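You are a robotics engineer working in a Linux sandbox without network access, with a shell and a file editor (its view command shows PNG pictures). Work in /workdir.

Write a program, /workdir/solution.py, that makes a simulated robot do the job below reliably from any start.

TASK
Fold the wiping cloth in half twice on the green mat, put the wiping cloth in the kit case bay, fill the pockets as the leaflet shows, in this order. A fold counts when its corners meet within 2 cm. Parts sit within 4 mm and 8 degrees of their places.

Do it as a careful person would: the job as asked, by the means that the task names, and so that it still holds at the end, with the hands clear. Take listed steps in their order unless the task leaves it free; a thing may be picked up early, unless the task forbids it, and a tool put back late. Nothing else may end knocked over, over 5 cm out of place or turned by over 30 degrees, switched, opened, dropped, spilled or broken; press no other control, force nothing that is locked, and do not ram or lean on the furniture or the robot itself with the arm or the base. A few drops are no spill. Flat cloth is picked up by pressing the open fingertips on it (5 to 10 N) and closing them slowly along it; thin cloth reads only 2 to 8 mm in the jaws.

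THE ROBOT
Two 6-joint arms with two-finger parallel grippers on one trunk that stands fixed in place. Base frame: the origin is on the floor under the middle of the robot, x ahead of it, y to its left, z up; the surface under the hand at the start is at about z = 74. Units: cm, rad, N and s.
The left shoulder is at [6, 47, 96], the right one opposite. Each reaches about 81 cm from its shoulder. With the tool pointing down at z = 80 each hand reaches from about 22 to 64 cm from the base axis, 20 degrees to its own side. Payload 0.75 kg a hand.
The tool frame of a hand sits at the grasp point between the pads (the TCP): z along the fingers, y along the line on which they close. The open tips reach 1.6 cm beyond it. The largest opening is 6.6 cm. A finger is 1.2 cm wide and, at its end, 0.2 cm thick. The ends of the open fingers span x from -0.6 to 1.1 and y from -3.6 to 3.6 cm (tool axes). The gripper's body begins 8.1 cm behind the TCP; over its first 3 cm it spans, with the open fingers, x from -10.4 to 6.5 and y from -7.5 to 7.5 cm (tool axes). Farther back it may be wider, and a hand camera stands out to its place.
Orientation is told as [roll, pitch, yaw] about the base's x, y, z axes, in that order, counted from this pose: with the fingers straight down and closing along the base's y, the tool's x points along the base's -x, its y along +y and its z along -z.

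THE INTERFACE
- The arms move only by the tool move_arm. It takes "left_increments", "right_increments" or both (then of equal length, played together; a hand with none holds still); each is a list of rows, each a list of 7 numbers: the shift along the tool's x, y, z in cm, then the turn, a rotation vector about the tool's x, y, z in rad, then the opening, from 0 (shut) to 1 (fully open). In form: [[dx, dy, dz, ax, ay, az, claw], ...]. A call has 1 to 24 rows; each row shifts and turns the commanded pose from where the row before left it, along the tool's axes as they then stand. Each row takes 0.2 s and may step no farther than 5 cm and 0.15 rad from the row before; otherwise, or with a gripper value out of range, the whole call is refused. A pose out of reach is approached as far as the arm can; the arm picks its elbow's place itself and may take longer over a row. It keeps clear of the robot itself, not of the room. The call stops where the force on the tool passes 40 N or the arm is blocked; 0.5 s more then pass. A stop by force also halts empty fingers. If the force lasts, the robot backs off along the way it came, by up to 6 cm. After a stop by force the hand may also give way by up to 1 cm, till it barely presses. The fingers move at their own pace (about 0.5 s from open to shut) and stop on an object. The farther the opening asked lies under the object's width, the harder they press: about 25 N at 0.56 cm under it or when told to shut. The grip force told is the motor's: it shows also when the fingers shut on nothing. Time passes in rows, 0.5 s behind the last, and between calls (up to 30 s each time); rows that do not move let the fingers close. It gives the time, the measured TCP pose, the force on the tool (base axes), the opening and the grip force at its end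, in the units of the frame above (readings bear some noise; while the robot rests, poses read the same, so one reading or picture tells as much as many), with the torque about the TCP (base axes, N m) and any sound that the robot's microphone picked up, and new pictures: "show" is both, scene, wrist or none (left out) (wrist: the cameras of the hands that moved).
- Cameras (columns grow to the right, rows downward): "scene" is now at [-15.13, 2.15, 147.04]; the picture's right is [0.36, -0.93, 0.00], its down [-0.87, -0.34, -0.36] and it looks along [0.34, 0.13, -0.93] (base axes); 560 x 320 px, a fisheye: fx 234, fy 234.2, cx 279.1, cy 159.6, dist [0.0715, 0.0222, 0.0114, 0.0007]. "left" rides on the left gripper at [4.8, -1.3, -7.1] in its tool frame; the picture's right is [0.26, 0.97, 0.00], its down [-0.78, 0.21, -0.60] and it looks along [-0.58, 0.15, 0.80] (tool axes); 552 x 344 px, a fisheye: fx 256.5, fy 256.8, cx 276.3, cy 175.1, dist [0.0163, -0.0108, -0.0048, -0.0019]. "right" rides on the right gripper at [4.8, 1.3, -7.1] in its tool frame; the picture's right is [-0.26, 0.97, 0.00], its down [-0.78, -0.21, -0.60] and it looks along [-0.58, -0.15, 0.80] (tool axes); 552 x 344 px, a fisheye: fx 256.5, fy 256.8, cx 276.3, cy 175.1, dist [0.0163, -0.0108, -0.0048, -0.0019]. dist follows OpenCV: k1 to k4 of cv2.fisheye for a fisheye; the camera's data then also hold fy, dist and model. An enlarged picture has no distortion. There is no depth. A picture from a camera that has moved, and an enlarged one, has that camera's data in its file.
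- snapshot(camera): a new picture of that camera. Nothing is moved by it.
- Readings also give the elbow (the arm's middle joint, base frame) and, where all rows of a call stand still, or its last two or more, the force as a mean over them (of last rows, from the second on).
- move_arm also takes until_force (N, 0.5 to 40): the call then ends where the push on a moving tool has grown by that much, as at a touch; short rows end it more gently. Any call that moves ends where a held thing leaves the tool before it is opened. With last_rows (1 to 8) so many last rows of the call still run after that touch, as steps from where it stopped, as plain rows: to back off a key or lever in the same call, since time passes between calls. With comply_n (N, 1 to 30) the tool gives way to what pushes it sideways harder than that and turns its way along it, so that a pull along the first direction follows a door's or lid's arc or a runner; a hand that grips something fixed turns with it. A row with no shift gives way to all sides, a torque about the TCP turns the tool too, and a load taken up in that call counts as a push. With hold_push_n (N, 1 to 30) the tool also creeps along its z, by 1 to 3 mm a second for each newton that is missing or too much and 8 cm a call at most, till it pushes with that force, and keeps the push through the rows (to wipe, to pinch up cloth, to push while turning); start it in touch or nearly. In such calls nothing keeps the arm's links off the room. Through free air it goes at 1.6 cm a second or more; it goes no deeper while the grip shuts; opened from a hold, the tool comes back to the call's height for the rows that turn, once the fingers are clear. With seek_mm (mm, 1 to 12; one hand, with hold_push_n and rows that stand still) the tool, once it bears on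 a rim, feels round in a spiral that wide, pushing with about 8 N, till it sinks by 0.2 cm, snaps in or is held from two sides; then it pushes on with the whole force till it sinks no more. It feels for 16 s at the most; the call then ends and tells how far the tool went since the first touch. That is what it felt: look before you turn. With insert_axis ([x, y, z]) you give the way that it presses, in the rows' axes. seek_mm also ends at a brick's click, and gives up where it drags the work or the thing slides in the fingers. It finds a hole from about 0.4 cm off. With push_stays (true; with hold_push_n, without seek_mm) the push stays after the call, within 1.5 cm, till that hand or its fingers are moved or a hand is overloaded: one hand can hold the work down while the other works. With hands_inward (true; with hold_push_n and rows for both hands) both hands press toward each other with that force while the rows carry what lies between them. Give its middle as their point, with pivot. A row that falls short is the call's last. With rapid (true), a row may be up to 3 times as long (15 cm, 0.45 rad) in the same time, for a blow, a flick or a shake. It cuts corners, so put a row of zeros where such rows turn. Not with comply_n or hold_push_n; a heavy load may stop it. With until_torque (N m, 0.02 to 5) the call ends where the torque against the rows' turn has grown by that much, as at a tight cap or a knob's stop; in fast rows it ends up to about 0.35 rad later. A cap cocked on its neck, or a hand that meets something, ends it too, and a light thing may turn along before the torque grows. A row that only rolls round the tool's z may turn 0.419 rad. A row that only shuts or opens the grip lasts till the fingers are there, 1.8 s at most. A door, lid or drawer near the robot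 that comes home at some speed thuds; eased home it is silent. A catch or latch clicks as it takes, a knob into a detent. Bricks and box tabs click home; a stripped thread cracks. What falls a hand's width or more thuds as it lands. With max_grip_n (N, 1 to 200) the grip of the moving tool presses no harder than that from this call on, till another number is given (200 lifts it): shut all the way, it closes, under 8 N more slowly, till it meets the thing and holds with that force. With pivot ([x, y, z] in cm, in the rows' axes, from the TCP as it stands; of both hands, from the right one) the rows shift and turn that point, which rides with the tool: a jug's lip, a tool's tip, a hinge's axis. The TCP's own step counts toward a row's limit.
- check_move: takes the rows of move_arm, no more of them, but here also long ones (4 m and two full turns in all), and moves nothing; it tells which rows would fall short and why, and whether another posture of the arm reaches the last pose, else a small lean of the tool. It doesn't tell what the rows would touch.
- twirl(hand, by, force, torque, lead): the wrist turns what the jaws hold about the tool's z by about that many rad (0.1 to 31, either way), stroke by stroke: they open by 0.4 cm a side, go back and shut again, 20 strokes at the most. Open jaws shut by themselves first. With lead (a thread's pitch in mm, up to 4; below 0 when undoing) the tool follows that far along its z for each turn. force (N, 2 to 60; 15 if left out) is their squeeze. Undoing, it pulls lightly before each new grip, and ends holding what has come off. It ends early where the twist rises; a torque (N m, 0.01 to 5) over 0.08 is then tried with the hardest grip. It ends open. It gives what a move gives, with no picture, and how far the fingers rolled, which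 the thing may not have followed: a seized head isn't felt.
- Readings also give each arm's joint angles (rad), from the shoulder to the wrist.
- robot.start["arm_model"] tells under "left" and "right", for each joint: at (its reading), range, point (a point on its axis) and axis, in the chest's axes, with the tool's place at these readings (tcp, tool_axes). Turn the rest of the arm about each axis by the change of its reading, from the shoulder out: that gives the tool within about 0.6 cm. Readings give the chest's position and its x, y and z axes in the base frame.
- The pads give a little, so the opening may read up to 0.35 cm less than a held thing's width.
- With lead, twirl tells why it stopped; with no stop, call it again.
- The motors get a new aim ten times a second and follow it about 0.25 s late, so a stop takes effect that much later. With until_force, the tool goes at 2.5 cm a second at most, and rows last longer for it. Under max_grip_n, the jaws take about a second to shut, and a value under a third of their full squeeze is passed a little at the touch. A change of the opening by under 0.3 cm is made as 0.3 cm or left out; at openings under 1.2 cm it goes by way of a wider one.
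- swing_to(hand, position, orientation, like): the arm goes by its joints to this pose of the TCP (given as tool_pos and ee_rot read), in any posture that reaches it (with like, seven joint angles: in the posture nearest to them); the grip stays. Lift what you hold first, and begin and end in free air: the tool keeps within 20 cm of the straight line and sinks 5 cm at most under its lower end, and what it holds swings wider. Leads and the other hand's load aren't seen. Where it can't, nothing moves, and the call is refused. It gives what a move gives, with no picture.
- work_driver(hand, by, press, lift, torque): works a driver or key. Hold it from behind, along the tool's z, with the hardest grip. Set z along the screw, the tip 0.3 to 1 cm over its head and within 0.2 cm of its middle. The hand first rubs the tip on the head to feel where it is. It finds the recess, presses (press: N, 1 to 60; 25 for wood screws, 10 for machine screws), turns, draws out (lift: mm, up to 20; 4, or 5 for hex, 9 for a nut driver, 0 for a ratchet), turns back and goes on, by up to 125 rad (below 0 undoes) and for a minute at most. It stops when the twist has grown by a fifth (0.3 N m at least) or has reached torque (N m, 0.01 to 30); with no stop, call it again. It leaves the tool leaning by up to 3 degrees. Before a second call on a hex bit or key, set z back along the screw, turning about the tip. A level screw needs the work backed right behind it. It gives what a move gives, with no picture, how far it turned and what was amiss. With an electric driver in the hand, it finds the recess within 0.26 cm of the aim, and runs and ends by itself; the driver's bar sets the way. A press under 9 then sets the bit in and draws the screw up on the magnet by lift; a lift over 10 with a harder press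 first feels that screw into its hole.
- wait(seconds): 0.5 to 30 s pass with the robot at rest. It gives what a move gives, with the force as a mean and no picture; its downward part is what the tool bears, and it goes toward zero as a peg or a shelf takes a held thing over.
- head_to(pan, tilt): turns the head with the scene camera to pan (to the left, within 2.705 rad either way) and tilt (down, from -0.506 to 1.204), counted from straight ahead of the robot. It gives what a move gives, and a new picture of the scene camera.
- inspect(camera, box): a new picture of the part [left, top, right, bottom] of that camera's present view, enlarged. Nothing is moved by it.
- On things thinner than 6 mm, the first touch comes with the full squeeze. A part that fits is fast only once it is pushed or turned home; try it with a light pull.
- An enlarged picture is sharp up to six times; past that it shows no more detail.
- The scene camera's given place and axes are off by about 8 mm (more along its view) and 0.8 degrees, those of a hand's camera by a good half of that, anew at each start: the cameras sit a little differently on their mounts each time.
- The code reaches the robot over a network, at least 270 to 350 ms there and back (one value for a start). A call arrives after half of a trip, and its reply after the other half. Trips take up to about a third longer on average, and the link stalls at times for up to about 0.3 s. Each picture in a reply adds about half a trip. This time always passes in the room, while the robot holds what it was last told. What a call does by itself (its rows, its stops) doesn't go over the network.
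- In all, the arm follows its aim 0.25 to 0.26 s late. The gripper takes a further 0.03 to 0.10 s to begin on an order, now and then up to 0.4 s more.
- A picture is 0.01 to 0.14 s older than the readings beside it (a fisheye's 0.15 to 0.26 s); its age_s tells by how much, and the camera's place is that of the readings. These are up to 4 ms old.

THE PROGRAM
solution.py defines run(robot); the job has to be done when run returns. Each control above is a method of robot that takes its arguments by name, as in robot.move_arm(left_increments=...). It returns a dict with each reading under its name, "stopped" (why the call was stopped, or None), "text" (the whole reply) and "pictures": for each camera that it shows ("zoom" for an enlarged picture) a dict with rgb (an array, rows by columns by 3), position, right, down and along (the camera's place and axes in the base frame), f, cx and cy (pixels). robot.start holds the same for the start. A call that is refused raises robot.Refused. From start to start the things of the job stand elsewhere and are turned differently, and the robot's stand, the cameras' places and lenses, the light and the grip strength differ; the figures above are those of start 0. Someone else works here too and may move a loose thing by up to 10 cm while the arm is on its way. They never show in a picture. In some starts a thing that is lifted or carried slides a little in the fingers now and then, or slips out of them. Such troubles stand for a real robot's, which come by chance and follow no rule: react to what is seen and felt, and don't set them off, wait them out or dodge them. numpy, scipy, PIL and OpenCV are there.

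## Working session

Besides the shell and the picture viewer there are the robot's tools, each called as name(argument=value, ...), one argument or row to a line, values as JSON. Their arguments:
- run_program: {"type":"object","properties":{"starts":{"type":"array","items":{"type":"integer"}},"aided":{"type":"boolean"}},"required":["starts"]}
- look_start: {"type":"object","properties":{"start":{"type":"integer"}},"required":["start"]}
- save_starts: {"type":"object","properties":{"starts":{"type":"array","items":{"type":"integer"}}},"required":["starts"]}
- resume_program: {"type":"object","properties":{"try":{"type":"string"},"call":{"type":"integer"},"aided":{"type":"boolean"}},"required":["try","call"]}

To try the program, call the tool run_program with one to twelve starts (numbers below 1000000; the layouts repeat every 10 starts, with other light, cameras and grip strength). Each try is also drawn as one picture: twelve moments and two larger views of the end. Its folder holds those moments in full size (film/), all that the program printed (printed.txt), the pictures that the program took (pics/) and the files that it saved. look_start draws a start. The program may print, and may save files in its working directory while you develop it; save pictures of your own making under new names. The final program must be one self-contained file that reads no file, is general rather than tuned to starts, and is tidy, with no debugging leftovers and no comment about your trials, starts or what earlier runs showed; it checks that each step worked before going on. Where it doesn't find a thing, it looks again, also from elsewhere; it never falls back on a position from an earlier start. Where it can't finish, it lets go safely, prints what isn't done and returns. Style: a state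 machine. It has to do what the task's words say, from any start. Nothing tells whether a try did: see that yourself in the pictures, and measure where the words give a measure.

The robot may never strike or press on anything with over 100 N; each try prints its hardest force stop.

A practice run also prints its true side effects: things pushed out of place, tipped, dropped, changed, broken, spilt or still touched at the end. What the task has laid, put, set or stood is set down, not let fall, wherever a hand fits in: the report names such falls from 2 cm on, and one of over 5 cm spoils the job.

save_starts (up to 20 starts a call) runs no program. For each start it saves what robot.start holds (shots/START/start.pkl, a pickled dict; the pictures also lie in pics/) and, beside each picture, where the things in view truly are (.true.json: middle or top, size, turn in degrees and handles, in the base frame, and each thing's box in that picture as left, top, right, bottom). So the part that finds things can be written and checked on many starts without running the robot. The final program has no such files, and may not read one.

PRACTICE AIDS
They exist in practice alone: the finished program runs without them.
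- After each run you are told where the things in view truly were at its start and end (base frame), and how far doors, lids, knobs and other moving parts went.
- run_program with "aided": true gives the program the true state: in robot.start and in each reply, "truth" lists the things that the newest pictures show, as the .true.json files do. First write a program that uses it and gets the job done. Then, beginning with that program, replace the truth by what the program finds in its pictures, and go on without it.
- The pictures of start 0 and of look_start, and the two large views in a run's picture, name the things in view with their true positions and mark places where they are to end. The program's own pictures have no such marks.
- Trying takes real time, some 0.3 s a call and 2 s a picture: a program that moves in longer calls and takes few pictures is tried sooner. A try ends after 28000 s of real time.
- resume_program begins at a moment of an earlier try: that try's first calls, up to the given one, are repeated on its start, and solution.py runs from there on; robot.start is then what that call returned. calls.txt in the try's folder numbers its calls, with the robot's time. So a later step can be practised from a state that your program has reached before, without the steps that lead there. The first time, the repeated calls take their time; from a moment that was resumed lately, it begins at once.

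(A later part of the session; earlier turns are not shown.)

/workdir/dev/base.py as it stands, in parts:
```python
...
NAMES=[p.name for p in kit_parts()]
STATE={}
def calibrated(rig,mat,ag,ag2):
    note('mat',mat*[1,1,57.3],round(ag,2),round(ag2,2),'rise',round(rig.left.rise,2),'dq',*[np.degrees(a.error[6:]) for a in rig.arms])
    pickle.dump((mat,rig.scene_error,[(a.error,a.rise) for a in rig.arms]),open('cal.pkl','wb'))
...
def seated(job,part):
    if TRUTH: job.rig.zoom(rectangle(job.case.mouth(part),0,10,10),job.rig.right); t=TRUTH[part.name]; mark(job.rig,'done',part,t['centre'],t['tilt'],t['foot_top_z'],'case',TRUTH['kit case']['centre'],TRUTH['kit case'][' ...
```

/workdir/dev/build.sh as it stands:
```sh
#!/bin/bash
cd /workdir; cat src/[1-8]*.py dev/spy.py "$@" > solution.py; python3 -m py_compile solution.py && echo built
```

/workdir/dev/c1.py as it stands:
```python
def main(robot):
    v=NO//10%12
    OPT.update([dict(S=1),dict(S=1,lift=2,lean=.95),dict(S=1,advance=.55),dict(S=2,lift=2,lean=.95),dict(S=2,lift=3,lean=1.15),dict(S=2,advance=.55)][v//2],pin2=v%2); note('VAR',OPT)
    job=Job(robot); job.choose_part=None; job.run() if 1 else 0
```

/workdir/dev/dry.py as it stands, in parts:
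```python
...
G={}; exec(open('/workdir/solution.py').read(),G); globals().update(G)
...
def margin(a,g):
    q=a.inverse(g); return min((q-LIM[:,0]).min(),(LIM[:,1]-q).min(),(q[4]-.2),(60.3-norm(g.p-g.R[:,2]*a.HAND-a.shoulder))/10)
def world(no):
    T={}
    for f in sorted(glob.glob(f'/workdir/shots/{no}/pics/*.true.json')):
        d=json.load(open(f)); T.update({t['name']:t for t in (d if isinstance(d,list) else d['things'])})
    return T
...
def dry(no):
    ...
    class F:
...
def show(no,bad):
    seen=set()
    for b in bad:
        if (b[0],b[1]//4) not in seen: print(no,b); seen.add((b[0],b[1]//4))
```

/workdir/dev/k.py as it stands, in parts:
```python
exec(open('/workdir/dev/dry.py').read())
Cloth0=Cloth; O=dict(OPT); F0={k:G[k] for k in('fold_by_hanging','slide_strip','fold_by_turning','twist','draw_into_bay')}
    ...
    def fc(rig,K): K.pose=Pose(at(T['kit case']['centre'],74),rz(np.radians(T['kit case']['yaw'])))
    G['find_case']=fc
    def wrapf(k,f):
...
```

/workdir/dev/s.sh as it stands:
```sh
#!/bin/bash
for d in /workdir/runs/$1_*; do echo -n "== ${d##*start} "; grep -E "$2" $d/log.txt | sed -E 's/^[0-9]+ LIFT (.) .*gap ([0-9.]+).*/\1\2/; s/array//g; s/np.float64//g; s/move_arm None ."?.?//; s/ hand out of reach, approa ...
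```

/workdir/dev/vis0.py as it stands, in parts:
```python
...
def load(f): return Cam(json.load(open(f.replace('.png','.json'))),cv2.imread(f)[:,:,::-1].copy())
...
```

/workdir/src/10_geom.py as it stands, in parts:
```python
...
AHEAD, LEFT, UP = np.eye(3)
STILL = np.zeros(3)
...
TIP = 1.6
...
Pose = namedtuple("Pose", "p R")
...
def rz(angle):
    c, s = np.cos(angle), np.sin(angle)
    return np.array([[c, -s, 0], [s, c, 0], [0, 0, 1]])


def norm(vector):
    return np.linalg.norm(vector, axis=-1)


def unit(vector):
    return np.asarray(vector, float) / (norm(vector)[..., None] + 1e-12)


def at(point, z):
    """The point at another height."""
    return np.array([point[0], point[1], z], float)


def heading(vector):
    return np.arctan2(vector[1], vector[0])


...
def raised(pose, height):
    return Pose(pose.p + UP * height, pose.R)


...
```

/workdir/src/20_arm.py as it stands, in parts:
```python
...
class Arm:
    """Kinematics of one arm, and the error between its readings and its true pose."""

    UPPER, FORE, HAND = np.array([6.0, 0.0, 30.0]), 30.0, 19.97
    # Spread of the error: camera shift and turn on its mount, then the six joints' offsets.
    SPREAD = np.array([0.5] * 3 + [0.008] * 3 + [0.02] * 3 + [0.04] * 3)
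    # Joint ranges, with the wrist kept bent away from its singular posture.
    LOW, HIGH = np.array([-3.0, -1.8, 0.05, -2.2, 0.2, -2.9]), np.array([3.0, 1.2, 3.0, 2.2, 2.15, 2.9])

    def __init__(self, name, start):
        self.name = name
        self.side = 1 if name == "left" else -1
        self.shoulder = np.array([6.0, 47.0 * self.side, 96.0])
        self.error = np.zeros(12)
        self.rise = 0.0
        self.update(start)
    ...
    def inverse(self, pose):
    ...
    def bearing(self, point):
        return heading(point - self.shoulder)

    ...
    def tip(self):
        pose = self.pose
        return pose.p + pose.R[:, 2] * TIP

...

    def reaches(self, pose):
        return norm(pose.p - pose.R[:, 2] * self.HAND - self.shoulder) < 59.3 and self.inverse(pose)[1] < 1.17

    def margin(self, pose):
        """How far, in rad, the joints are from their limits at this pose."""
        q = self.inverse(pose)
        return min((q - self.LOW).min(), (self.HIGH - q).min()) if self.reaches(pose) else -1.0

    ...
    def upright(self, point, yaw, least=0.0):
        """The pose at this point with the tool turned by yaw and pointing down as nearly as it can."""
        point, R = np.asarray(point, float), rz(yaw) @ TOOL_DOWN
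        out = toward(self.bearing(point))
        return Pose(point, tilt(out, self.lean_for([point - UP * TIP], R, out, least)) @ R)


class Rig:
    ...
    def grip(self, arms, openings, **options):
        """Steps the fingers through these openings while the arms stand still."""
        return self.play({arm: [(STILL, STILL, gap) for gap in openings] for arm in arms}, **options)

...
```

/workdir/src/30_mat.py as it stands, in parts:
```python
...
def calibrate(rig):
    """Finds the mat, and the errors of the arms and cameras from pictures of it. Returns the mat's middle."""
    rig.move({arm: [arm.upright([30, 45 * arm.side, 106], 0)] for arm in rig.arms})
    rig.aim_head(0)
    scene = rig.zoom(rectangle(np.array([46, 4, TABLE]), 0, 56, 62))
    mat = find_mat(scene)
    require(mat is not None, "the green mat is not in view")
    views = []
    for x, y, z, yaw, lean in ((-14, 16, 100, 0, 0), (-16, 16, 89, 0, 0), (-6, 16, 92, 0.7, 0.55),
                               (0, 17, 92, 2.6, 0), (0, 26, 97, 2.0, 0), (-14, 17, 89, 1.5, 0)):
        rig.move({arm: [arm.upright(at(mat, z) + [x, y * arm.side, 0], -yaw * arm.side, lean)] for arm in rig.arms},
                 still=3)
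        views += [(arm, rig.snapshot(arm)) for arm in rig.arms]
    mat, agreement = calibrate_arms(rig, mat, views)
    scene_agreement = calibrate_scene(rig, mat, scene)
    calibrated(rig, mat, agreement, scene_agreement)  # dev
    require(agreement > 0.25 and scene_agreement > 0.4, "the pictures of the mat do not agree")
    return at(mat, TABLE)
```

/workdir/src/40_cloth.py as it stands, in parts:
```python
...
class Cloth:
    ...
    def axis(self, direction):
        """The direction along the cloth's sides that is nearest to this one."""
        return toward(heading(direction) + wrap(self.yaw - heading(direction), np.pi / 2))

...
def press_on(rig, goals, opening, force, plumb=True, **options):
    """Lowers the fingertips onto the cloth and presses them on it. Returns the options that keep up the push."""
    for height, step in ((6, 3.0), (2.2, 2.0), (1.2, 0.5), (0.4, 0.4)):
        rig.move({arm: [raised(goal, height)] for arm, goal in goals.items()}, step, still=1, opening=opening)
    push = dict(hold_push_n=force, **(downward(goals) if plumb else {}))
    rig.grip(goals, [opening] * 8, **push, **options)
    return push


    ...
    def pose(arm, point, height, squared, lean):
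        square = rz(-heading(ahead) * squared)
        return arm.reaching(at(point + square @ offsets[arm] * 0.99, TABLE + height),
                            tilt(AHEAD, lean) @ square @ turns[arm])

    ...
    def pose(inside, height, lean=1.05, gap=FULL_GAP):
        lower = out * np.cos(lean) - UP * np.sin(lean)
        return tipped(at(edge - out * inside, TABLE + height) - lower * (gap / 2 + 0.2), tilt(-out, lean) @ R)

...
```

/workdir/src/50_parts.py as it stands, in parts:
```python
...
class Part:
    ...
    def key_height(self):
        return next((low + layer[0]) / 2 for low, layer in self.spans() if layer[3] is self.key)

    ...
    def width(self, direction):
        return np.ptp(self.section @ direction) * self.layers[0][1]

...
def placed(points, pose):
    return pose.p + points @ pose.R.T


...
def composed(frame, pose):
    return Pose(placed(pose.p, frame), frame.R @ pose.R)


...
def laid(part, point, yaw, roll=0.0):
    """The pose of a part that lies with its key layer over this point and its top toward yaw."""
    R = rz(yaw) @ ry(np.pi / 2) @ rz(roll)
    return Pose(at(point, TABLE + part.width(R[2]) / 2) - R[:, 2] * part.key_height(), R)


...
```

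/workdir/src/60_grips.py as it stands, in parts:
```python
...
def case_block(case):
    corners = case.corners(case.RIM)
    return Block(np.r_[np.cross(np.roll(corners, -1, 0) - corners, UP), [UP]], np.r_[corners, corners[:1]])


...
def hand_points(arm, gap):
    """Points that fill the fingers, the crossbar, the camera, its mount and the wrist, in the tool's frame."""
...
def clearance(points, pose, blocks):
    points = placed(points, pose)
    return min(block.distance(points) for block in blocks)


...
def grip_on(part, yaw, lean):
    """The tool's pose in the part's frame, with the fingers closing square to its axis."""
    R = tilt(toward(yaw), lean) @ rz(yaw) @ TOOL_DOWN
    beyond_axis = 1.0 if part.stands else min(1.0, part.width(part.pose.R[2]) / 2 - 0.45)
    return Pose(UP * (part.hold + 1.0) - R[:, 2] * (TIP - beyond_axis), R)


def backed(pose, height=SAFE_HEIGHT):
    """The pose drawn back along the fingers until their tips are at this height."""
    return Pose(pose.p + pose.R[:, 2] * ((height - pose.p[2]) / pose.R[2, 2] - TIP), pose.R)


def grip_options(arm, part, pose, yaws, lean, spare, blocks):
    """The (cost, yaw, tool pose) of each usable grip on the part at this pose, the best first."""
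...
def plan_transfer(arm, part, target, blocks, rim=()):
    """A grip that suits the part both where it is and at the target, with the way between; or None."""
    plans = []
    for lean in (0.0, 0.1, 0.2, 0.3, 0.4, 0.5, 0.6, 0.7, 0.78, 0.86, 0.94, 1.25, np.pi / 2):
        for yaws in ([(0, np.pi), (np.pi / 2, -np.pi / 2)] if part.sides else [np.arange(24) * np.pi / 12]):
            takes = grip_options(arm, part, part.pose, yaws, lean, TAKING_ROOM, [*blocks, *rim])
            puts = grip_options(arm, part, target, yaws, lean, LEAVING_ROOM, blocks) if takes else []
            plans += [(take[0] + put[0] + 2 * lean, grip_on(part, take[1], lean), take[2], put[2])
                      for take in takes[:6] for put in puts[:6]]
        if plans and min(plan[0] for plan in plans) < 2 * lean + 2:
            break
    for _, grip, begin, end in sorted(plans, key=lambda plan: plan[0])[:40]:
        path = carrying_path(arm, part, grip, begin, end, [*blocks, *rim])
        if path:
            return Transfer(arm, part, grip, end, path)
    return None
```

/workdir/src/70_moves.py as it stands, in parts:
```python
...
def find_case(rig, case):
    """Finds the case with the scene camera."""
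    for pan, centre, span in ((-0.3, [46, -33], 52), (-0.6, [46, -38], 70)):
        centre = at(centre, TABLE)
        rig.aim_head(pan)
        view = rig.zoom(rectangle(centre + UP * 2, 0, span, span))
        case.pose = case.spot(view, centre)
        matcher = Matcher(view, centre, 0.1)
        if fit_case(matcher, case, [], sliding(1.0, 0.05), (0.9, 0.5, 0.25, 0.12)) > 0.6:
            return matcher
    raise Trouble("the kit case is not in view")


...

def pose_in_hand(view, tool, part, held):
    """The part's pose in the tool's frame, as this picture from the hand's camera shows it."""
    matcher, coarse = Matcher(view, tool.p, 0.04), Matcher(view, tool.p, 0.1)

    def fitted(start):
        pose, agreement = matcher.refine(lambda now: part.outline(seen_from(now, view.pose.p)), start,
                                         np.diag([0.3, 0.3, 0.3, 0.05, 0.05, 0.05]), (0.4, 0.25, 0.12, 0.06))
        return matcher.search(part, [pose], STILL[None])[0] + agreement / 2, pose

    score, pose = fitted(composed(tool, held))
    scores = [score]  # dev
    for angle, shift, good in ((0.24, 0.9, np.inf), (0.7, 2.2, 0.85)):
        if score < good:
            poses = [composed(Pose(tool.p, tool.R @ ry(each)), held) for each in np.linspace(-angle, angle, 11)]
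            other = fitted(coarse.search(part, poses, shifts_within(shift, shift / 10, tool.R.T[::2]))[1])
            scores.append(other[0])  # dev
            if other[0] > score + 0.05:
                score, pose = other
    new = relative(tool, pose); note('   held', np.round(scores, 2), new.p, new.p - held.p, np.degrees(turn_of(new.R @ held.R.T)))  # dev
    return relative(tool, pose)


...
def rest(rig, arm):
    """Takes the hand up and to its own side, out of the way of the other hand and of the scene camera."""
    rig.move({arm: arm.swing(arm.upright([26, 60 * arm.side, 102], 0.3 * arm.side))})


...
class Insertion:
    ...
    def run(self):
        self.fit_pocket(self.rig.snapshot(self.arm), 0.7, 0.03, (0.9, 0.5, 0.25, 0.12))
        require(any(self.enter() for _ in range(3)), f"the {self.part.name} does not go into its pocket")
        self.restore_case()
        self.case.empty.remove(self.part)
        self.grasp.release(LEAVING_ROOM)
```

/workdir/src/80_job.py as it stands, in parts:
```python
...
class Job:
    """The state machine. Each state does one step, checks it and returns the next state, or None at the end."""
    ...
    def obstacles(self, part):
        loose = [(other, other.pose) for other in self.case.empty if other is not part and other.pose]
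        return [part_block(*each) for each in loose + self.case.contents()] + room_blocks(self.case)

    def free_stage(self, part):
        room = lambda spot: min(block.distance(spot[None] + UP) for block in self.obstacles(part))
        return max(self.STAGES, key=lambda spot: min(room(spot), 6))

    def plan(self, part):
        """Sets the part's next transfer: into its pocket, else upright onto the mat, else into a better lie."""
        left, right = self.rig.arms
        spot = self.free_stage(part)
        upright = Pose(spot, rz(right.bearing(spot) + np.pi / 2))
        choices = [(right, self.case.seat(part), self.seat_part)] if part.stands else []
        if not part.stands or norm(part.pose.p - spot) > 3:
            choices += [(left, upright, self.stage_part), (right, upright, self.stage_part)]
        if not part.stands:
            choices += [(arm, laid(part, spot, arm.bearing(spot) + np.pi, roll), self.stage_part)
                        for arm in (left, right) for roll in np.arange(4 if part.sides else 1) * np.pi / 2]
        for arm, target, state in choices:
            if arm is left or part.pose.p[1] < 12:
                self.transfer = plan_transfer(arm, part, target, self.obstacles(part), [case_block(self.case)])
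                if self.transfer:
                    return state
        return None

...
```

```bash
cd /workdir; cat > dev/p2.py <<'E'
def parts_only(robot):
    job=Job(robot); job.stowed=True; job.folds=2
    job.assess_cloth=lambda:(rest(job.rig,job.rig.left),rest(job.rig,job.rig.right),job.choose_part)[-1]
    job.run(); return job
E
cat > dev/kp.py <<'E'
exec(open('/workdir/dev/dry.py').read())
import time
exec(open('/workdir/dev/p2.py').read(),G)
mode=sys.argv[1]
for no in map(int,sys.argv[2:]):
    T=world(no%10); rig,bad=dry(no); t0=time.time(); rs=np.random.RandomState(no); log=[]; G['TRUTH'].clear()
    G['calibrate']=lambda r:at(T['green mat']['top'],74)
    def fc(rig,K): K.pose=Pose(at(T['kit case']['centre'],74),rz(np.radians(T['kit case']['yaw'])))
    G['find_case']=fc; G['fit_case']=lambda *a:1.
    class M:
        def __init__(s,*a): pass
        def search(s,*a): return 1.,None
    G['Matcher']=M
    def survey(job):
        for p in job.case.empty:
            if p.pose is None:
                p.pose=Pose(at(T[p.name]['centre'],74),rz(np.radians(T[p.name]['yaw'])))
                if mode=='lie': p.pose=laid(p,p.pose.p,rs.uniform(0,6.28))
        return list(job.case.empty)
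    G['Job'].survey=survey
    def si(rig,arm,part): si.p=part
    G['sight']=si; G['pose_in_hand']=lambda v,t,p,h:h
    def nt(*a):
        if a[0]=='STATE' and a[1] in('stage_part','seat_part'): log.append(a[1][:2]+str(NAMES.index(a[3])))
        if a[0] in('TROUBLE','   noplan'): log.append(str(a[1])[:6]+'!')
    G['note']=nt
    play0=rig.play
    def play(rows,may_stop=False,**o):
        if 'hold_push_n' in o and o['hold_push_n']>2: rows={rig.right:[(-UP*.8*(rig.right.tip[2]>75.2+si.p.hold+.4),STILL,0.)]}
        r=play0(rows,**o)
        for a in rows:
            if a.opening==0: a.gap=si.p.width(unit(at(si.p.pose.R.T@a.pose.R[:,1],0))) if not hasattr(a,'w') else a.w; a.w=a.gap
            elif hasattr(a,'w'): del a.w
        return r
    rig.play=play
    try: G['parts_only'](rig.F())
    except Exception: print(no,traceback.format_exc()[-700:])
    print(no,*log,'%.0fs'%(time.time()-t0),len(rig.F.log)); show(no,bad)
E
dev/build.sh dev/base.py dev/c1.py; (timeout 550 python3 dev/kp.py up 0 1 2 3 4 > /tmp/o1 2>&1 &  timeout 550 python3 dev/kp.py up 5 6 7 8 9 > /tmp/o2 2>&1; wait); cut -c1-220 /tmp/o1 /tmp/o2 | head -70
```

```text
built
The job is done.
0 st0 se0 st1 se1 st2 se2 st3 se3 st4 se4 st5 se5 st6 se6 st7 se7 5s 283
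The job is done.
1 st0 se0 st1 se1 st2 se2 st3 se3 st4 se4 st5 se5 st6 se6 st7 se7 5s 283
The job is done.
2 st0 se0 st1 se1 st2 se2 st3 se3 st4 se4 st5 se5 st6 se6 st7 se7 5s 283
The job is done.
3 st0 se0 st1 se1 st2 se2 st3 se3 st4 se4 st5 se5 st6 se6 st7 se7 5s 283
The job is done.
4 st0 se0 st1 se1 st2 se2 st3 se3 st4 se4 st5 se5 st6 se6 st7 se7 5s 283
The job is done.
5 st0 se0 st1 se1 st2 se2 st3 se3 st4 se4 st5 se5 st6 se6 st7 se7 5s 283
The job is done.
6 st0 se0 st1 se1 st2 se2 st3 se3 st4 se4 st5 se5 st6 se6 st7 se7 5s 283
The job is done.
7 st0 se0 st1 se1 st2 se2 st3 se3 st4 se4 st5 se5 st6 se6 st7 se7 5s 283
The job is done.
8 st0 se0 st1 se1 st2 se2 st3 se3 st4 se4 st5 se5 st6 se6 st7 se7 5s 283
Not done: seat the eye loupe
9 st0 se0 st1 se1 st2 se2 st3 se3 st4 se4 st5 se5 eye lo! st7 se7 eye lo! eye lo! eye lo! eye lo! eye lo! 5s 248
```

```bash
cd /workdir; cat > /tmp/a.py <<'E'
exec(open('/workdir/dev/dry.py').read())
for no in range(10):
    T=world(no); print(no,[ (T[n]['centre'][:2], round(float(norm(np.array(T[n]['centre'][:2])-[6,47])))) for n in NAMES if norm(np.array(T[n]['centre'][:2])-[6,47])>62 or norm(np.array(T[n]['centre'][:2])-[6,47])<24], T['eye loupe']['centre'])
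T=world(9); rig,bad=dry(9); job=Job(rig.F()); job.case.pose=Pose(at(T['kit case']['centre'],74),rz(np.radians(T['kit case']['yaw'])))
p=job.case.parts[6]; p.pose=Pose(at(T[p.name]['centre'],74),np.eye(3)); L=rig.left
for lean in (.4,.5,.6,.7,.78,.86,.94):
    o=grip_options(L,p,p.pose,np.arange(24)*np.pi/12,lean,2.2,job.obstacles(p))
    spot=job.STAGES[0]; up=Pose(spot,rz(rig.right.bearing(spot)+np.pi/2))
    q=grip_options(L,p,up,np.arange(24)*np.pi/12,lean,1.2,job.obstacles(p))
    best=[]
    for yaw in np.arange(-2,1)*np.pi/12:
        tool=composed(p.pose,grip_on(p,yaw,lean)); pts=hand_points(L,5.1)
        best.append([round(L.margin(e),2) for e in (tool,raised(tool,11),backed(tool))]+[round(placed(pts,tool)[:,2].min()-74,2),round(clearance(pts,tool,job.obstacles(p)),1)])
    print(lean,len(o),len(q),best)
E
python3 /tmp/a.py 2>&1 | sed 's/np.float64//g' | cut -c1-260
```

```text
0 [([72.6, 31.2], 68)] [31.7, 58.3, 76.5]
1 [([68.4, 27.1], 65)] [55.3, 38.1, 76.5]
2 [([68.7, 27.5], 66)] [54.2, 44.1, 76.5]
3 [([23.8, 36.2], 21), ([68.0, 43.4], 62)] [42.4, 40.3, 76.5]
4 [([68.8, 23.4], 67), ([23.5, 36.2], 21)] [44.8, 30.7, 76.5]
5 [([68.9, 28.1], 66), ([70.5, 36.7], 65), ([73.7, 21.3], 72)] [73.7, 21.3, 76.5]
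6 [([27.6, 42.9], 22)] [36.3, 33.0, 76.5]
7 [([67.7, 31.7], 64), ([23.9, 32.2], 23), ([22.7, 38.9], 19)] [36.2, 40.8, 76.5]
8 [([71.9, 23.8], 70), ([65.0, 27.0], 62)] [36.5, 38.9, 76.5]
9 [([75.4, 21.2], 74)] [75.4, 21.2, 76.5]
0.4 0 13 [[-1.0, -1.0, -1.0, (2.95), (3.3)], [-1.0, -1.0, -1.0, (2.95), (2.3)], [-1.0, -1.0, -1.0, (2.95), (1.7)]]
0.5 0 13 [[-1.0, -1.0, -1.0, (2.93), (3.7)], [-1.0, -1.0, -1.0, (2.93), (2.5)], [-1.0, -1.0, -1.0, (2.93), (1.7)]]
0.6 0 12 [[-1.0, -1.0, (0.29), (2.94), (4.1)], [-1.0, -1.0, (0.3), (2.94), (2.7)], [-1.0, -1.0, (0.23), (2.94), (1.7)]]
0.7 0 10 [[-1.0, -1.0, (0.36), (2.95), (4.5)], [-1.0, -1.0, (0.33), (2.95), (2.9)], [-1.0, -1.0, (0.35), (2.95), (1.7)]]
0.78 0 11 [[-1.0, -1.0, (0.19), (2.97), (4.8)], [-1.0, -1.0, (0.15), (2.97), (3.0)], [-1.0, -1.0, (0.37), (2.97), (1.7)]]
0.86 0 7 [[-1.0, (0.16), (0.06), (2.99), (5.1)], [-1.0, (0.17), (-0.01), (2.99), (3.2)], [-1.0, -1.0, (0.28), (2.99), (1.7)]]
0.94 0 4 [[-1.0, (0.21), (0.02), (3.03), (5.4)], [-1.0, (0.22), (-0.08), (3.03), (3.3)], [-1.0, (0.14), (0.26), (3.03), (1.7)]]
```

```bash
cd /workdir; cat > /tmp/a.py <<'E'
exec(open('/workdir/dev/dry.py').read())
st=pickle.load(open('/workdir/shots/9/start.pkl','rb')); m=st['arm_model']['left']
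print([ (j['range']) for j in (m['joints'] if 'joints' in m else m) if isinstance(j,dict)])
T=world(9); rig,bad=dry(9); job=Job(rig.F()); L=rig.left
p=job.case.parts[6]; p.pose=Pose(at(T[p.name]['centre'],74),np.eye(3))
for lean in (.78,.86,.94,1.0,1.1,1.25):
    tool=composed(p.pose,grip_on(p,L.bearing(p.pose.p),lean)); b=backed(tool)
    print(lean,L.inverse(tool),norm(tool.p-tool.R[:,2]*L.HAND-L.shoulder).round(1),L.inverse(b)[[1,4]])
import glob
mx=[]
for d in glob.glob('/workdir/runs/04[3-6]_*/log.pkl'):
    for e in pickle.load(open(d,'rb')):
        if 'left_joint angles' in e['r']: mx+=[e['r']['left_joint angles'][1],e['r']['right_joint angles'][1]]
print(np.sort(mx)[-10:])
print([ (pickle.load(open(d,'rb'))[2][0][0][6:9]) for d in glob.glob('/workdir/runs/046_*/cal.pkl')])
E
python3 /tmp/a.py 2>&1 | sed 's/np.float64//g;s/array//g' | cut -c1-420; ls -d runs/045_*; grep -h "res\b\|RES" runs/045_start*9/log.txt | cut -c1-200
```

```text
[]
0.78 [-0.36  1.25  0.55 -0.    0.56  0.  ] 59.7 [0.72 0.33]
0.86 [-0.36  1.2   0.71  0.    0.38 -0.  ] 58.6 [0.66 0.15]
0.94 [-0.36  1.17  0.82 -0.    0.22  0.  ] 57.7 [0.61 0.03]
1.0 [-0.36  1.16  0.88 -0.    0.11  0.  ] 57.1 [0.58 0.17]
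1.1 [-0.36  1.15  0.95 -3.14  0.06  3.14] 56.4 [0.53 0.41]
1.25 [-0.36  1.18  1.01 -3.14  0.29  3.14] 55.7 [0.44 0.86]
[1.22 1.22 1.22 1.22 1.23 1.23 1.23 1.23 1.23 1.23]
[([ 0.  ,  0.  , -0.01]), ([ 0.02, -0.  , -0.  ]), ([ 0.02, -0.01,  0.  ]), ([-0.01, -0.01,  0.01]), ([ 0.  ,  0.  , -0.01]), ([-0.01,  0.  , -0.01]), ([0., 0., 0.]), ([-0.03, -0.01,  0.01]), ([-0.01, -0.01,  0.01]), ([-0.01, -0.  ,  0.  ]), ([ 0.04, -0.02,  0.02]), ([-0.02, -0.  ,  0.01])]
runs/045_start200
runs/045_start203
runs/045_start206
runs/045_start211
runs/045_start214
runs/045_start217
runs/045_start222
runs/045_start225
runs/045_start228
runs/045_start239
RES ['seek', 'seek', 'seek', 'seek', 'seek', 'seek', 'noplan', 'seek']
```

```bash
cd /workdir; python3 - <<'E'
import re
f='src/60_grips.py'; s=open(f).read()
old=s[s.index("    beyond_axis = 1.0 if part.stands"):s.index("def backed(")]
new='''    height, beyond_axis = part.hold + 1.0, 1.0
    if not part.stands:
        beyond_axis = min(1.0, part.width(part.pose.R[2]) / 2 - 0.45)
    elif lean > 0.8:
        height, beyond_axis = height + 0.2, 0.4
    return Pose(UP * height - R[:, 2] * (TIP - beyond_axis), R)


'''
s=s.replace(old,new).replace("0.78, 0.86, 0.94, 1.25,","0.78, 0.84, 0.9, 0.96, 1.25,")
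s=s.replace('''"""The tool's pose in the part's frame, with the fingers closing square to its axis."""''','''"""The tool's pose in the part's frame, with the fingers closing square to its axis.

    A hand that leans far, to reach a distant part, takes it with the very tips."""''')
open(f,'w').write(s)
E
dev/build.sh dev/base.py dev/c1.py; cat > /tmp/a.py <<'E'
exec(open('/workdir/dev/dry.py').read())
T=world(9); rig,bad=dry(9); job=Job(rig.F()); job.case.pose=Pose(at(T['kit case']['centre'],74),rz(np.radians(T['kit case']['yaw'])))
p=job.case.parts[6]; L=rig.left
for dx in (-2,-1,0,.5,1,1.5,2,3):
  row=[]
  for dy in (-1,0,1):
    p.pose=Pose(at(T[p.name]['centre'],74)+[dx,dy,0],np.eye(3)); s=job.plan(p); t=job.transfer
    row.append(t and (round(np.arccos(-t.grip.R[2,2]),2),L.inverse(composed(p.pose,t.grip))[[1,3,4]],L.inverse(backed(composed(p.pose,t.grip),91))[3:5]))
  print(dx,row)
E
python3 /tmp/a.py 2>&1 | sed 's/np.float64//g;s/array//g' | cut -c1-260;  (timeout 550 python3 dev/kp.py lie 0 1 2 3 4 > /tmp/o1 2>&1 &  timeout 550 python3 dev/kp.py lie 5 6 7 8 9 > /tmp/o2 2>&1; wait); cut -c1-220 /tmp/o1 /tmp/o2 | head -50
```

```text
built
-2 [((0.78), ([ 1.16, -0.28,  0.48]), ([-0.49,  0.36])), ((0.78), ([1.13, 0.21, 0.44]), ([0.38, 0.32])), ((0.78), ([1.11, 0.2 , 0.42]), ([0.35, 0.31]))]
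-1 [((0.84), ([ 1.15, -0.36,  0.41]), ([-0.74,  0.28])), ((0.84), ([ 1.13, -0.41,  0.4 ]), ([-0.79,  0.29])), ((0.84), ([ 1.11, -0.45,  0.39]), ([-0.83,  0.3 ]))]
0 [None, ((0.9), ([ 1.16, -0.52,  0.35]), ([-1.19,  0.25])), ((0.84), ([ 1.17, -0.41,  0.44]), ([-0.79,  0.32]))]
0.5 [None, ((0.96), ([ 1.17, -0.71,  0.28]), ([-1.69,  0.27])), ((0.96), ([ 1.15, -0.78,  0.28]), ([-1.68,  0.29]))]
1 [None, None, None]
1.5 [None, None, None]
2 [None, None, None]
3 [None, None, None]
Not done: seat the grease stick; seat the wipes box; seat the eye loupe; seat the dust cap pot
0 st0 se0 st1 se1 st2 se2 grease! wipes ! st5 se5 grease! wipes ! eye lo! dust c! grease! wipes ! eye lo! dust c! grease! wipes ! eye lo! dust c! grease! wipes ! eye lo! dust c! grease! wipes ! eye lo! dust c! 4s 143
Not done: seat the air duster can; seat the swab tube; seat the ferrule cleaner; seat the eye loupe
1 air du! swab t! st2 se2 air du! swab t! st3 se3 air du! swab t! st4 se4 air du! swab t! ferrul! eye lo! st7 se7 air du! swab t! ferrul! eye lo! air du! swab t! ferrul! eye lo! air du! swab t! ferrul! eye lo! air du! sw
1 ('left', 51, ['release', 'move', 'move', 'play'], [24.0, -6.0, 91.0], [-1.5, 1.2, 0.3, 0.8, 1.9, -1.8], np.float64(2.8), np.float64(0.0))
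1 ('left', 52, ['stage_part', 'rest', 'move', 'play'], [25.0, -5.0, 94.0], [-1.4, 1.2, 0.2, 0.8, 2.0, -1.7], np.float64(3.3), np.float64(0.05))
1 ('left', 73, ['stage_part', 'take', 'move', 'play'], [57.0, 45.0, 96.0], [0.2, 1.0, 0.4, -0.6, 2.1, -0.9], np.float64(2.5), np.float64(0.06))
1 ('left', 121, ['release', 'move', 'move', 'play'], [23.0, -6.0, 91.0], [-1.5, 1.2, 0.2, 0.8, 2.0, -1.8], np.float64(2.8), np.float64(0.0))
Not done: seat the air duster can; seat the swab tube; seat the solvent bottle; seat the wipes box; seat the dust cap pot
2 air du! swab t! solven! grease! wipes ! st5 se5 air du! swab t! solven! grease! wipes ! st6 se6 air du! swab t! solven! st3 se3 air du! swab t! solven! wipes ! dust c! air du! swab t! solven! wipes ! dust c! air du! sw
2 ('left', 16, ['release', 'move', 'move', 'play'], [24.0, -6.0, 91.0], [-1.5, 1.2, 0.2, 0.8, 2.0, -1.8], np.float64(2.8), np.float64(0.0))
2 ('left', 38, ['stage_part', 'take', 'move', 'play'], [58.0, 57.0, 92.0], [0.4, 1.1, 0.3, -0.5, 2.0, -1.1], np.float64(2.2), np.float64(0.07))
2 ('left', 86, ['release', 'move', 'move', 'play'], [24.0, -6.0, 91.0], [-1.5, 1.2, 0.3, 0.8, 1.9, -1.8], np.float64(2.8), np.float64(0.0))
Not done: seat the dust cap pot
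3 air du! st1 se1 air du! solven! st3 se3 air du! st2 se2 air du! st4 se4 air du! st5 se5 air du! st6 se6 st0 se0 dust c! dust c! dust c! dust c! dust c! 5s 248
3 ('left', 178, ['stage_part', 'take', 'move', 'play'], [53.0, 56.0, 97.0], [0.3, 0.9, 0.6, -0.4, 2.2, -0.6], np.float64(2.0), np.float64(0.06))
Not done: seat the solvent bottle; seat the grease stick; seat the eye loupe; seat the dust cap pot
4 st0 se0 st1 se1 solven! grease! st4 se4 solven! grease! st5 se5 solven! grease! eye lo! dust c! solven! grease! eye lo! dust c! solven! grease! eye lo! dust c! solven! grease! eye lo! dust c! solven! grease! eye lo! du
Not done: seat the air duster can; seat the swab tube; seat the solvent bottle; seat the grease stick; seat the wipes box; seat the ferrule cleaner; seat the eye loupe; seat the dust cap pot
5 air du! swab t! solven! grease! wipes ! ferrul! eye lo! dust c! air du! swab t! solven! grease! wipes ! ferrul! eye lo! dust c! air du! swab t! solven! grease! wipes ! ferrul! eye lo! dust c! air du! swab t! solven! gr
Not done: seat the solvent bottle; seat the grease stick; seat the wipes box; seat the ferrule cleaner; seat the eye loupe; seat the dust cap pot
6 st0 se0 st1 se1 solven! grease! wipes ! ferrul! eye lo! dust c! solven! grease! wipes ! ferrul! eye lo! dust c! solven! grease! wipes ! ferrul! eye lo! dust c! solven! grease! wipes ! ferrul! eye lo! dust c! solven! gr
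6 ('left', 51, ['release', 'move', 'move', 'play'], [24.0, -5.0, 91.0], [-1.5, 1.1, 0.4, 0.7, 1.9, -1.8], np.float64(2.8), np.float64(0.0))
6 ('left', 52, ['stage_part', 'rest', 'move', 'play'], [25.0, -5.0, 94.0], [-1.4, 1.2, 0.2, 0.8, 2.0, -1.7], np.float64(3.2), np.float64(0.05))
Not done: seat the air duster can; seat the swab tube; seat the solvent bottle; seat the ferrule cleaner; seat the eye loupe
7 air du! swab t! solven! grease! wipes ! ferrul! eye lo! st7 se7 air du! swab t! solven! st3 se3 air du! swab t! solven! st4 se4 air du! swab t! solven! ferrul! eye lo! air du! swab t! solven! ferrul! eye lo! air du! sw
7 ('left', 73, ['stage_part', 'take', 'move', 'play'], [45.0, 33.0, 94.0], [-0.3, 0.8, 0.9, -0.2, 2.2, -0.2], np.float64(2.1), np.float64(0.05))
Not done: seat the air duster can; seat the swab tube; seat the solvent bottle; seat the wipes box; seat the eye loupe; seat the dust cap pot
8 air du! swab t! solven! st3 se3 air du! swab t! solven! wipes ! st5 se5 air du! swab t! solven! wipes ! eye lo! dust c! air du! swab t! solven! wipes ! eye lo! dust c! air du! swab t! solven! wipes ! eye lo! dust c! ai
Not done: seat the air duster can; seat the swab tube; seat the solvent bottle; seat the grease stick; seat the wipes box; seat the ferrule cleaner; seat the eye loupe
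9 air du! swab t! solven! grease! wipes ! ferrul! eye lo! st7 se7 air du! swab t! solven! grease! wipes ! ferrul! eye lo! air du! swab t! solven! grease! wipes ! ferrul! eye lo! air du! swab t! solven! grease! wipes ! fe
9 ('left', 16, ['release', 'move', 'move', 'play'], [23.0, -6.0, 93.0], [-1.5, 1.2, 0.2, 0.7, 2.0, -1.8], np.float64(3.9), np.float64(0.0))
```

```bash
cd /workdir; python3 - <<'E'
f='src/20_arm.py'; s=open(f).read()
s=s.replace('''    def reaches(self, pose):
        return norm(pose.p - pose.R[:, 2] * self.HAND - self.shoulder) < 59.3 and self.inverse(pose)[1] < 1.17
''','''    def reaches(self, pose, stoop=1.17):
        return norm(pose.p - pose.R[:, 2] * self.HAND - self.shoulder) < 59.3 and self.inverse(pose)[1] < stoop
''').replace("if self.reaches(pose) else -1.0","if self.reaches(pose, self.HIGH[1]) else -1.0").replace("np.array([3.0, 1.2, 3.0, 2.2, 2.15, 2.9])","np.array([3.0, 1.25, 3.0, 2.2, 2.15, 2.9])")
open(f,'w').write(s)
f='dev/kp.py'; s=open(f).read()
s=s.replace("if mode=='lie': p.pose=laid(p,p.pose.p,rs.uniform(0,6.28))","""k=NAMES.index(p.name)
                if mode=='lie' and k==no//10%8: p.pose=laid(p,p.pose.p,rs.uniform(0,6.28))
                if mode=='mat': p.pose=laid(p,[rs.uniform(28,58),rs.uniform(-14,22),0],rs.uniform(0,6.28)) if k==no//10%8 else p.pose""")
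s=s.replace("        for p in job.case.empty:\n","        if mode!='up' and len(job.case.empty)==8: job.case.empty=job.case.parts[no//10%8:]\n        if mode!='up' and job.case.parts[no//10%8] not in job.case.empty: job.case.empty=[]\n        for p in job.case.empty:\n").replace("return list(job.case.empty)","return list(job.case.empty) if mode=='up' else job.case.empty[:1]").replace("show(no,bad)","mode=='up' and show(no,bad)")
open(f,'w').write(s)
E
dev/build.sh dev/base.py dev/c1.py; python3 /tmp/a.py 2>&1 | sed 's/np.float64//g;s/array//g' | cut -c1-260;  (timeout 550 python3 dev/kp.py lie $(seq 0 2 79) > /tmp/o1 2>&1 &  timeout 550 python3 dev/kp.py mat $(seq 1 2 79) > /tmp/o2 2>&1; wait); for f in /tmp/o1 /tmp/o2; do grep -E '^[0-9]' $f | sed -E 's/( [a-z ]+!){5}/ FAIL/; s/ [0-9]+s [0-9]+$//' | tr '\n' ';'; echo; done
```

```text
built
-2 [((0.78), ([ 1.16, -0.28,  0.48]), ([-0.49,  0.36])), ((0.78), ([1.13, 0.21, 0.44]), ([0.38, 0.32])), ((0.7), ([1.16, 0.13, 0.59]), ([0.2 , 0.47]))]
-1 [((0.84), ([ 1.15, -0.36,  0.41]), ([-0.74,  0.28])), ((0.78), ([1.19, 0.18, 0.5 ]), ([0.35, 0.34])), ((0.78), ([1.17, 0.17, 0.47]), ([0.31, 0.32]))]
0 [((0.84), ([1.2 , 0.24, 0.44]), ([0.56, 0.25])), ((0.84), ([ 1.18, -0.37,  0.45]), ([-0.75,  0.31])), ((0.84), ([ 1.17, -0.41,  0.44]), ([-0.79,  0.32]))]
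0.5 [((0.9), ([ 1.2 , -0.43,  0.38]), ([-1.13,  0.24])), ((0.9), ([ 1.18, -0.48,  0.37]), ([-1.16,  0.26])), ((0.84), ([ 1.2 , -0.39,  0.47]), ([-0.77,  0.33]))]
1 [None, ((0.9), ([ 1.21, -0.45,  0.4 ]), ([-1.13,  0.26])), ((0.9), ([ 1.2 , -0.5 ,  0.39]), ([-1.16,  0.28]))]
1.5 [None, None, ((0.96), ([ 1.2 , -0.67,  0.32]), ([-1.62,  0.29]))]
2 [None, None, None]
3 [None, None, None]
0 st0 se0;2 FAIL;4 st0 se0;6 st0 se0;8 FAIL;10 st1 se1;12 FAIL;14 st1 se1;16 st1 se1;18 st1 se1;20 FAIL;22 FAIL;24 FAIL;26 st2 se2;28 FAIL;30 st3 se3;32 FAIL;34 FAIL;36 st3 se3;38 st3 se3;40 FAIL;42 FAIL;44 FAIL;46 FAIL;48 FAIL;50 FAIL;52 FAIL;54 FAIL;56 st5 se5;58 FAIL;60 FAIL;62 FAIL;64 FAIL;66 st6 se6;68 st6 se6;70 FAIL;72 st7 se7;74 st7 se7;76 FAIL;78 st7 se7;
1 FAIL;3 st0 se0;5 FAIL;7 FAIL;9 FAIL;11 FAIL;13 FAIL;15 FAIL;17 st1 se1;19 FAIL;21 st2 se2;23 FAIL;25 st2 se2;27 FAIL;29 FAIL;31 st3 se3;33 st3 se3;35 st3 se3;37 FAIL;39 FAIL;41 FAIL;43 st4 se4;45 st4 se4;47 st4 se4;49 FAIL;51 FAIL;53 st5 se5;55 FAIL;57 FAIL;59 FAIL;61 FAIL;63 FAIL;65 st6 se6;67 st6 se6;69 FAIL;71 st7 se7;73 st7 se7;75 FAIL;77 FAIL;79 st7 se7;
```

```bash
cd /workdir; cat > /tmp/b.py <<'E'
exec(open('/workdir/dev/dry.py').read())
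T=world(1); rig,bad=dry(1); job=Job(rig.F()); job.case.pose=Pose(at(T['kit case']['centre'],74),rz(np.radians(T['kit case']['yaw'])))
L,R=rig.arms; spot=job.STAGES[0]; up=Pose(spot,rz(R.bearing(spot)+np.pi/2))
for k in (0,4,5,6):
  p=job.case.parts[k]; job.case.empty=[p]; job.case.contents=lambda:[]
  for arm in (L,R):
   for roll in ((0,np.pi/2) if p.sides else (0,)):
    s=''
    for y in np.arange(-12,12)*np.pi/12:
        p.pose=laid(p,spot,arm.bearing(spot)+y,roll); t=plan_transfer(arm,p,up,job.obstacles(p),[case_block(job.case)]); s+='#' if t else '.'
    print(p.name,arm.name,round(roll),s)
E
python3 /tmp/b.py
```

```text
air duster can left 0 ...................#####
air duster can right 0 .#####..................
wipes box left 0 ...................#####
wipes box left 2 ..................##....
wipes box right 0 ....##..................
wipes box right 2 ........................
ferrule cleaner left 0 ...................#####
ferrule cleaner right 0 .#####..................
eye loupe left 0 ..................######
eye loupe right 0 .######.................
```

```bash
cd /workdir; python3 - <<'E'
f='src/60_grips.py'; s=open(f).read()
s=s.replace("1.25, np.pi / 2):","1.25, np.pi / 2, -np.pi / 2):").replace("put[0] + 2 * lean,","put[0] + 2 * abs(lean),").replace("< 2 * lean + 2:","< 2 * min(lean, 1) + 2:")
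open(f,'w').write(s)
f='src/80_job.py'; s=open(f).read()
s=s.replace('''            choices += [(arm, laid(part, spot, arm.bearing(spot) + np.pi, roll), self.stage_part)
                        for arm in (left, right) for roll in np.arange(4 if part.sides else 1) * np.pi / 2]
''','''            choices += [(arm, lie, self.stage_part) for lie in self.good_lies(part, upright) for arm in (left, right)]
''').replace('''    def plan(self, part):''','''    def good_lies(self, part, upright):
        """Poses in which the part would lie so that the left hand can stand it up."""
        left, trial = self.rig.left, copy.copy(part)
        for angle in (2.3, 2.0, 1.7):
            R = rz(left.bearing(upright.p) + angle - heading(part.pose.R[:, 2])) @ part.pose.R
            trial.pose = Pose(at(upright.p, part.pose.p[2]) - R[:, 2] * part.key_height(), R)
            if plan_transfer(left, trial, upright, self.obstacles(part)):
                yield trial.pose

    def plan(self, part):''')
open(f,'w').write(s)
E
dev/build.sh dev/base.py dev/c1.py; (timeout 550 python3 dev/kp.py lie $(seq 0 2 79) > /tmp/o1 2>&1 &  timeout 550 python3 dev/kp.py mat $(seq 1 2 79) > /tmp/o2 2>&1; wait); for f in /tmp/o1 /tmp/o2; do grep -E '^[0-9]' $f | sed -E 's/( [a-z ]+!){5}/ FAIL/; s/ [0-9]+s [0-9]+$//' | tr '\n' ';'; echo; done
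```

```text
built
0 st0 se0;2 st0 st0 se0;4 st0 se0;6 st0 se0;8 st0 st0 se0;10 st1 se1;12 FAIL;14 st1 se1;16 st1 se1;18 st1 se1;20 st2 st2 se2;22 st2 st2 se2;24 st2 st2 se2;26 st2 se2;28 FAIL;30 st3 se3;32 FAIL;34 FAIL;36 st3 se3;38 st3 se3;40 st4 st4 se4;42 st4 st4 se4;44 st4 st4 se4;46 st4 st4 se4;48 st4 st4 se4;50 st5 st5 se5;52 FAIL;54 st5 st5 se5;56 st5 se5;58 st5 st5 se5;60 st6 st6 se6;62 st6 st6 se6;64 st6 st6 se6;66 st6 se6;68 st6 se6;70 st7 st7 se7;72 st7 se7;74 st7 se7;76 st7 st7 se7;78 st7 se7;
1 st0 st0 se0;3 st0 se0;5 st0 st0 se0;7 st0 st0 se0;9 st0 st0 se0;11 FAIL;13 FAIL;15 FAIL;17 st1 se1;19 st1 st1 se1;21 st2 se2;23 st2 st2 se2;25 st2 se2;27 st2 st2 se2;29 FAIL;31 st3 se3;33 st3 se3;35 st3 se3;37 FAIL;39 st3 st3 se3;41 st4 st4 se4;43 st4 se4;45 st4 se4;47 st4 se4;49 st4 st4 se4;51 st5 st5 se5;53 st5 se5;55 st5 st5 se5;57 st5 st5 se5;59 FAIL;61 FAIL;63 FAIL;65 st6 se6;67 st6 se6;69 st6 st6 se6;71 st7 se7;73 st7 se7;75 st7 st7 se7;77 FAIL;79 st7 se7;
```

```bash
cd /workdir; cat > /tmp/b.py <<'E'
exec(open('/workdir/dev/dry.py').read())
for no in (11,13,15,29,37,59,61,63,77):
    T=world(no%10); rig,bad=dry(no); job=Job(rig.F()); job.case.pose=Pose(at(T['kit case']['centre'],74),rz(np.radians(T['kit case']['yaw'])))
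    rs=np.random.RandomState(no); k=no//10%8; job.case.empty=job.case.parts[k:]
    for p in job.case.empty: p.pose=Pose(at(T[p.name]['centre'],74),np.eye(3))
    p=job.case.parts[k]; p.pose=laid(p,[rs.uniform(28,58),rs.uniform(-14,22),0],rs.uniform(0,6.28))
    L,R=rig.arms; spot=job.free_stage(p); up=Pose(spot,rz(R.bearing(spot)+np.pi/2)); lies=list(job.good_lies(p,up)); Y=np.arange(24)*np.pi/12; B=job.obstacles(p)
    print(no,p.name,p.pose.p,round(heading(p.pose.R[:,2]),2),spot,len(lies),[(a.name,[(len(grip_options(a,p,p.pose,Y,l,2.2,B+[case_block(job.case)])),len(grip_options(a,p,lies[0],Y,l,1.2,B))) for l in (1.25,np.pi/2,-np.pi/2)]) for a in (L,R)])
E
python3 /tmp/b.py
```

```text
11 swab tube [ 34.84 -13.64  75.2 ] 2.91 [34.  0. 74.] 3 [('left', [(0, 1), (0, 1), (0, 1)]), ('right', [(0, 0), (1, 0), (1, 0)])]
13 swab tube [50.67 -4.13 75.2 ] -1.11 [34.  0. 74.] 3 [('left', [(0, 1), (0, 1), (0, 1)]), ('right', [(0, 0), (0, 0), (0, 0)])]
15 swab tube [52.07 -8.05 75.2 ] 0.34 [34.  0. 74.] 3 [('left', [(0, 1), (0, 1), (0, 1)]), ('right', [(0, 0), (0, 0), (0, 0)])]
29 solvent bottle [50.06 -5.65 75.7 ] 0.46 [34.  0. 74.] 3 [('left', [(0, 1), (0, 1), (0, 1)]), ('right', [(0, 0), (0, 1), (0, 0)])]
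37 grease stick [54.05 -3.35 75.35] 1.21 [34.  0. 74.] 3 [('left', [(0, 1), (0, 1), (0, 1)]), ('right', [(0, 0), (0, 1), (0, 0)])]
59 ferrule cleaner [53.72 -6.08 75.  ] -0.84 [34.  0. 74.] 3 [('left', [(0, 1), (0, 1), (0, 1)]), ('right', [(0, 0), (0, 1), (0, 0)])]
61 eye loupe [51.02 -5.79 75.45] -0.77 [34.  0. 74.] 3 [('left', [(0, 1), (0, 1), (0, 1)]), ('right', [(0, 0), (0, 1), (0, 0)])]
63 eye loupe [42.33 -0.45 75.45] 0.3 [34.  0. 74.] 3 [('left', [(0, 1), (0, 1), (0, 1)]), ('right', [(0, 0), (0, 1), (0, 0)])]
77 dust cap pot [55.56  9.97 75.75] -1.55 [34.  0. 74.] 3 [('left', [(0, 1), (0, 1), (0, 1)]), ('right', [(0, 0), (0, 1), (0, 0)])]
```

```bash
cd /workdir; python3 - <<'E'
f='src/60_grips.py'; s=open(f).read()
old=s[s.index("    for lean in (0.0, 0.1"):s.index("        for yaws in (")]
s=s.replace(old,'''    leans = [*np.arange(0, 0.75, 0.1), 0.78, 0.84, 0.9, 0.96]
    if target.R[2, 2] < 0.5:
        leans = [sign * lean for lean in (np.pi / 2, 1.3, 1.05, 0.8) for sign in (1, -1)]
    for rank, lean in enumerate(leans):
''').replace("put[0] + 2 * abs(lean),","put[0] + 0.2 * rank,").replace("< 2 * min(lean, 1) + 2:","< 0.2 * rank + 2:")
open(f,'w').write(s)
f='src/80_job.py'; s=open(f).read()
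s=s.replace('''so that the left hand can stand it up."""
        left, trial = self.rig.left, copy.copy(part)
        for angle in (2.3, 2.0, 1.7):
            R = rz(left.bearing(upright.p) + angle - heading(part.pose.R[:, 2])) @ part.pose.R
            trial.pose = Pose(at(upright.p, part.pose.p[2]) - R[:, 2] * part.key_height(), R)
            if plan_transfer(left, trial, upright, self.obstacles(part)):
                yield trial.pose
''','''so that a hand can stand it up."""
        trial = copy.copy(part)
        for arm in self.rig.arms:
            for angle in (2.3, 2.0, 1.7):
                R = rz(arm.bearing(upright.p) + angle * arm.side - heading(part.pose.R[:, 2])) @ part.pose.R
                trial.pose = Pose(at(upright.p, part.pose.p[2]) - R[:, 2] * part.key_height(), R)
                if plan_transfer(arm, trial, upright, self.obstacles(part)):
                    yield trial.pose
''')
open(f,'w').write(s)
E
dev/build.sh dev/base.py dev/c1.py; (timeout 550 python3 dev/kp.py lie $(seq 0 2 79) > /tmp/o1 2>&1 &  timeout 550 python3 dev/kp.py mat $(seq 1 2 79) > /tmp/o2 2>&1; wait); for f in /tmp/o1 /tmp/o2; do grep -E '^[0-9]' $f | sed -E 's/( [a-z ]+!){5}/ FAIL/' | grep -E "FAIL|!|st. st. st" | tr '\n' ';'; echo; done; python3 dev/kp.py up 0 1 2 3 4 5 6 7 8 9 | grep -v "job is done" | cut -c1-200
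```

```text
built
12 FAIL 4s 3;28 FAIL 4s 3;32 FAIL 4s 3;34 FAIL 4s 3;52 FAIL 4s 3;
13 FAIL 4s 3;15 FAIL 4s 3;29 FAIL 4s 3;37 FAIL 4s 3;59 FAIL 4s 3;61 FAIL 4s 3;63 FAIL 4s 3;77 FAIL 3s 3;
0 st0 se0 st1 se1 st2 se2 st3 se3 st4 se4 st5 se5 st6 se6 st7 se7 5s 283
1 st0 se0 st1 se1 st2 se2 st3 se3 st4 se4 st5 se5 st6 se6 st7 se7 6s 283
2 st0 se0 st1 se1 st2 se2 st3 se3 st4 se4 st5 se5 st6 se6 st7 se7 5s 283
3 st0 se0 st1 se1 st2 se2 st3 se3 st4 se4 st5 se5 st6 se6 st7 se7 6s 283
4 st0 se0 st1 se1 st2 se2 st3 se3 st4 se4 st5 se5 st6 se6 st7 se7 6s 283
5 st0 se0 st1 se1 st2 se2 st3 se3 st4 se4 st5 se5 st6 se6 st7 se7 5s 283
6 st0 se0 st1 se1 st2 se2 st3 se3 st4 se4 st5 se5 st6 se6 st7 se7 6s 283
7 st0 se0 st1 se1 st2 se2 st3 se3 st4 se4 st5 se5 st6 se6 st7 se7 6s 283
8 st0 se0 st1 se1 st2 se2 st3 se3 st4 se4 st5 se5 st6 se6 st7 se7 6s 283
9 st0 se0 st1 se1 st2 se2 st3 se3 st4 se4 st5 se5 st6 se6 st7 se7 7s 283
```

```bash
cd /workdir; sed -i 's/for no in (11,13,15,29,37,59,61,63,77)/for no in (13,15,29,37,63,77)/; s/for l in (1.25,np.pi\/2,-np.pi\/2)/for l in (np.pi\/2,-np.pi\/2,1.3,-1.3,1.05,-1.05,.8,-.8)/; s/\[(a.name,\[(len(grip_options(a,p,p.pose,Y,l,2.2,B+\[case_block(job.case)\])),len(grip_options(a,p,lies\[0\],Y,l,1.2,B)))/[(a.name," ".join(["%d%d%d"%(len(grip_options(a,p,p.pose,Y,l,2.2,B+[case_block(job.case)])),len(grip_options(a,p,lies[0],Y,l,1.2,B)),len(grip_options(a,p,lies[-1],Y,l,1.2,B)))/; s/.8,-.8)\])/.8,-.8)]))/' /tmp/b.py; python3 /tmp/b.py
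```

```text
13 swab tube [50.67 -4.13 75.2 ] -1.11 [34.  0. 74.] 6 [('left', '010 010 010 010 010 010 010 010'), ('right', '001 001 001 001 001 001 001 001')]
15 swab tube [52.07 -8.05 75.2 ] 0.34 [34.  0. 74.] 6 [('left', '010 010 010 010 010 010 010 010'), ('right', '001 001 001 001 001 001 001 001')]
29 solvent bottle [50.06 -5.65 75.7 ] 0.46 [34.  0. 74.] 6 [('left', '011 011 010 010 010 010 010 010'), ('right', '011 001 001 001 001 001 001 001')]
37 grease stick [54.05 -3.35 75.35] 1.21 [34.  0. 74.] 6 [('left', '011 011 010 010 010 010 010 010'), ('right', '011 001 001 001 001 001 000 001')]
63 eye loupe [42.33 -0.45 75.45] 0.3 [34.  0. 74.] 6 [('left', '011 011 010 010 010 010 010 010'), ('right', '011 001 001 001 001 001 001 001')]
77 dust cap pot [55.56  9.97 75.75] -1.55 [34.  0. 74.] 4 [('left', '011 010 010 010 010 010 010 010'), ('right', '011 001 001 001 001 001 000 001')]
```

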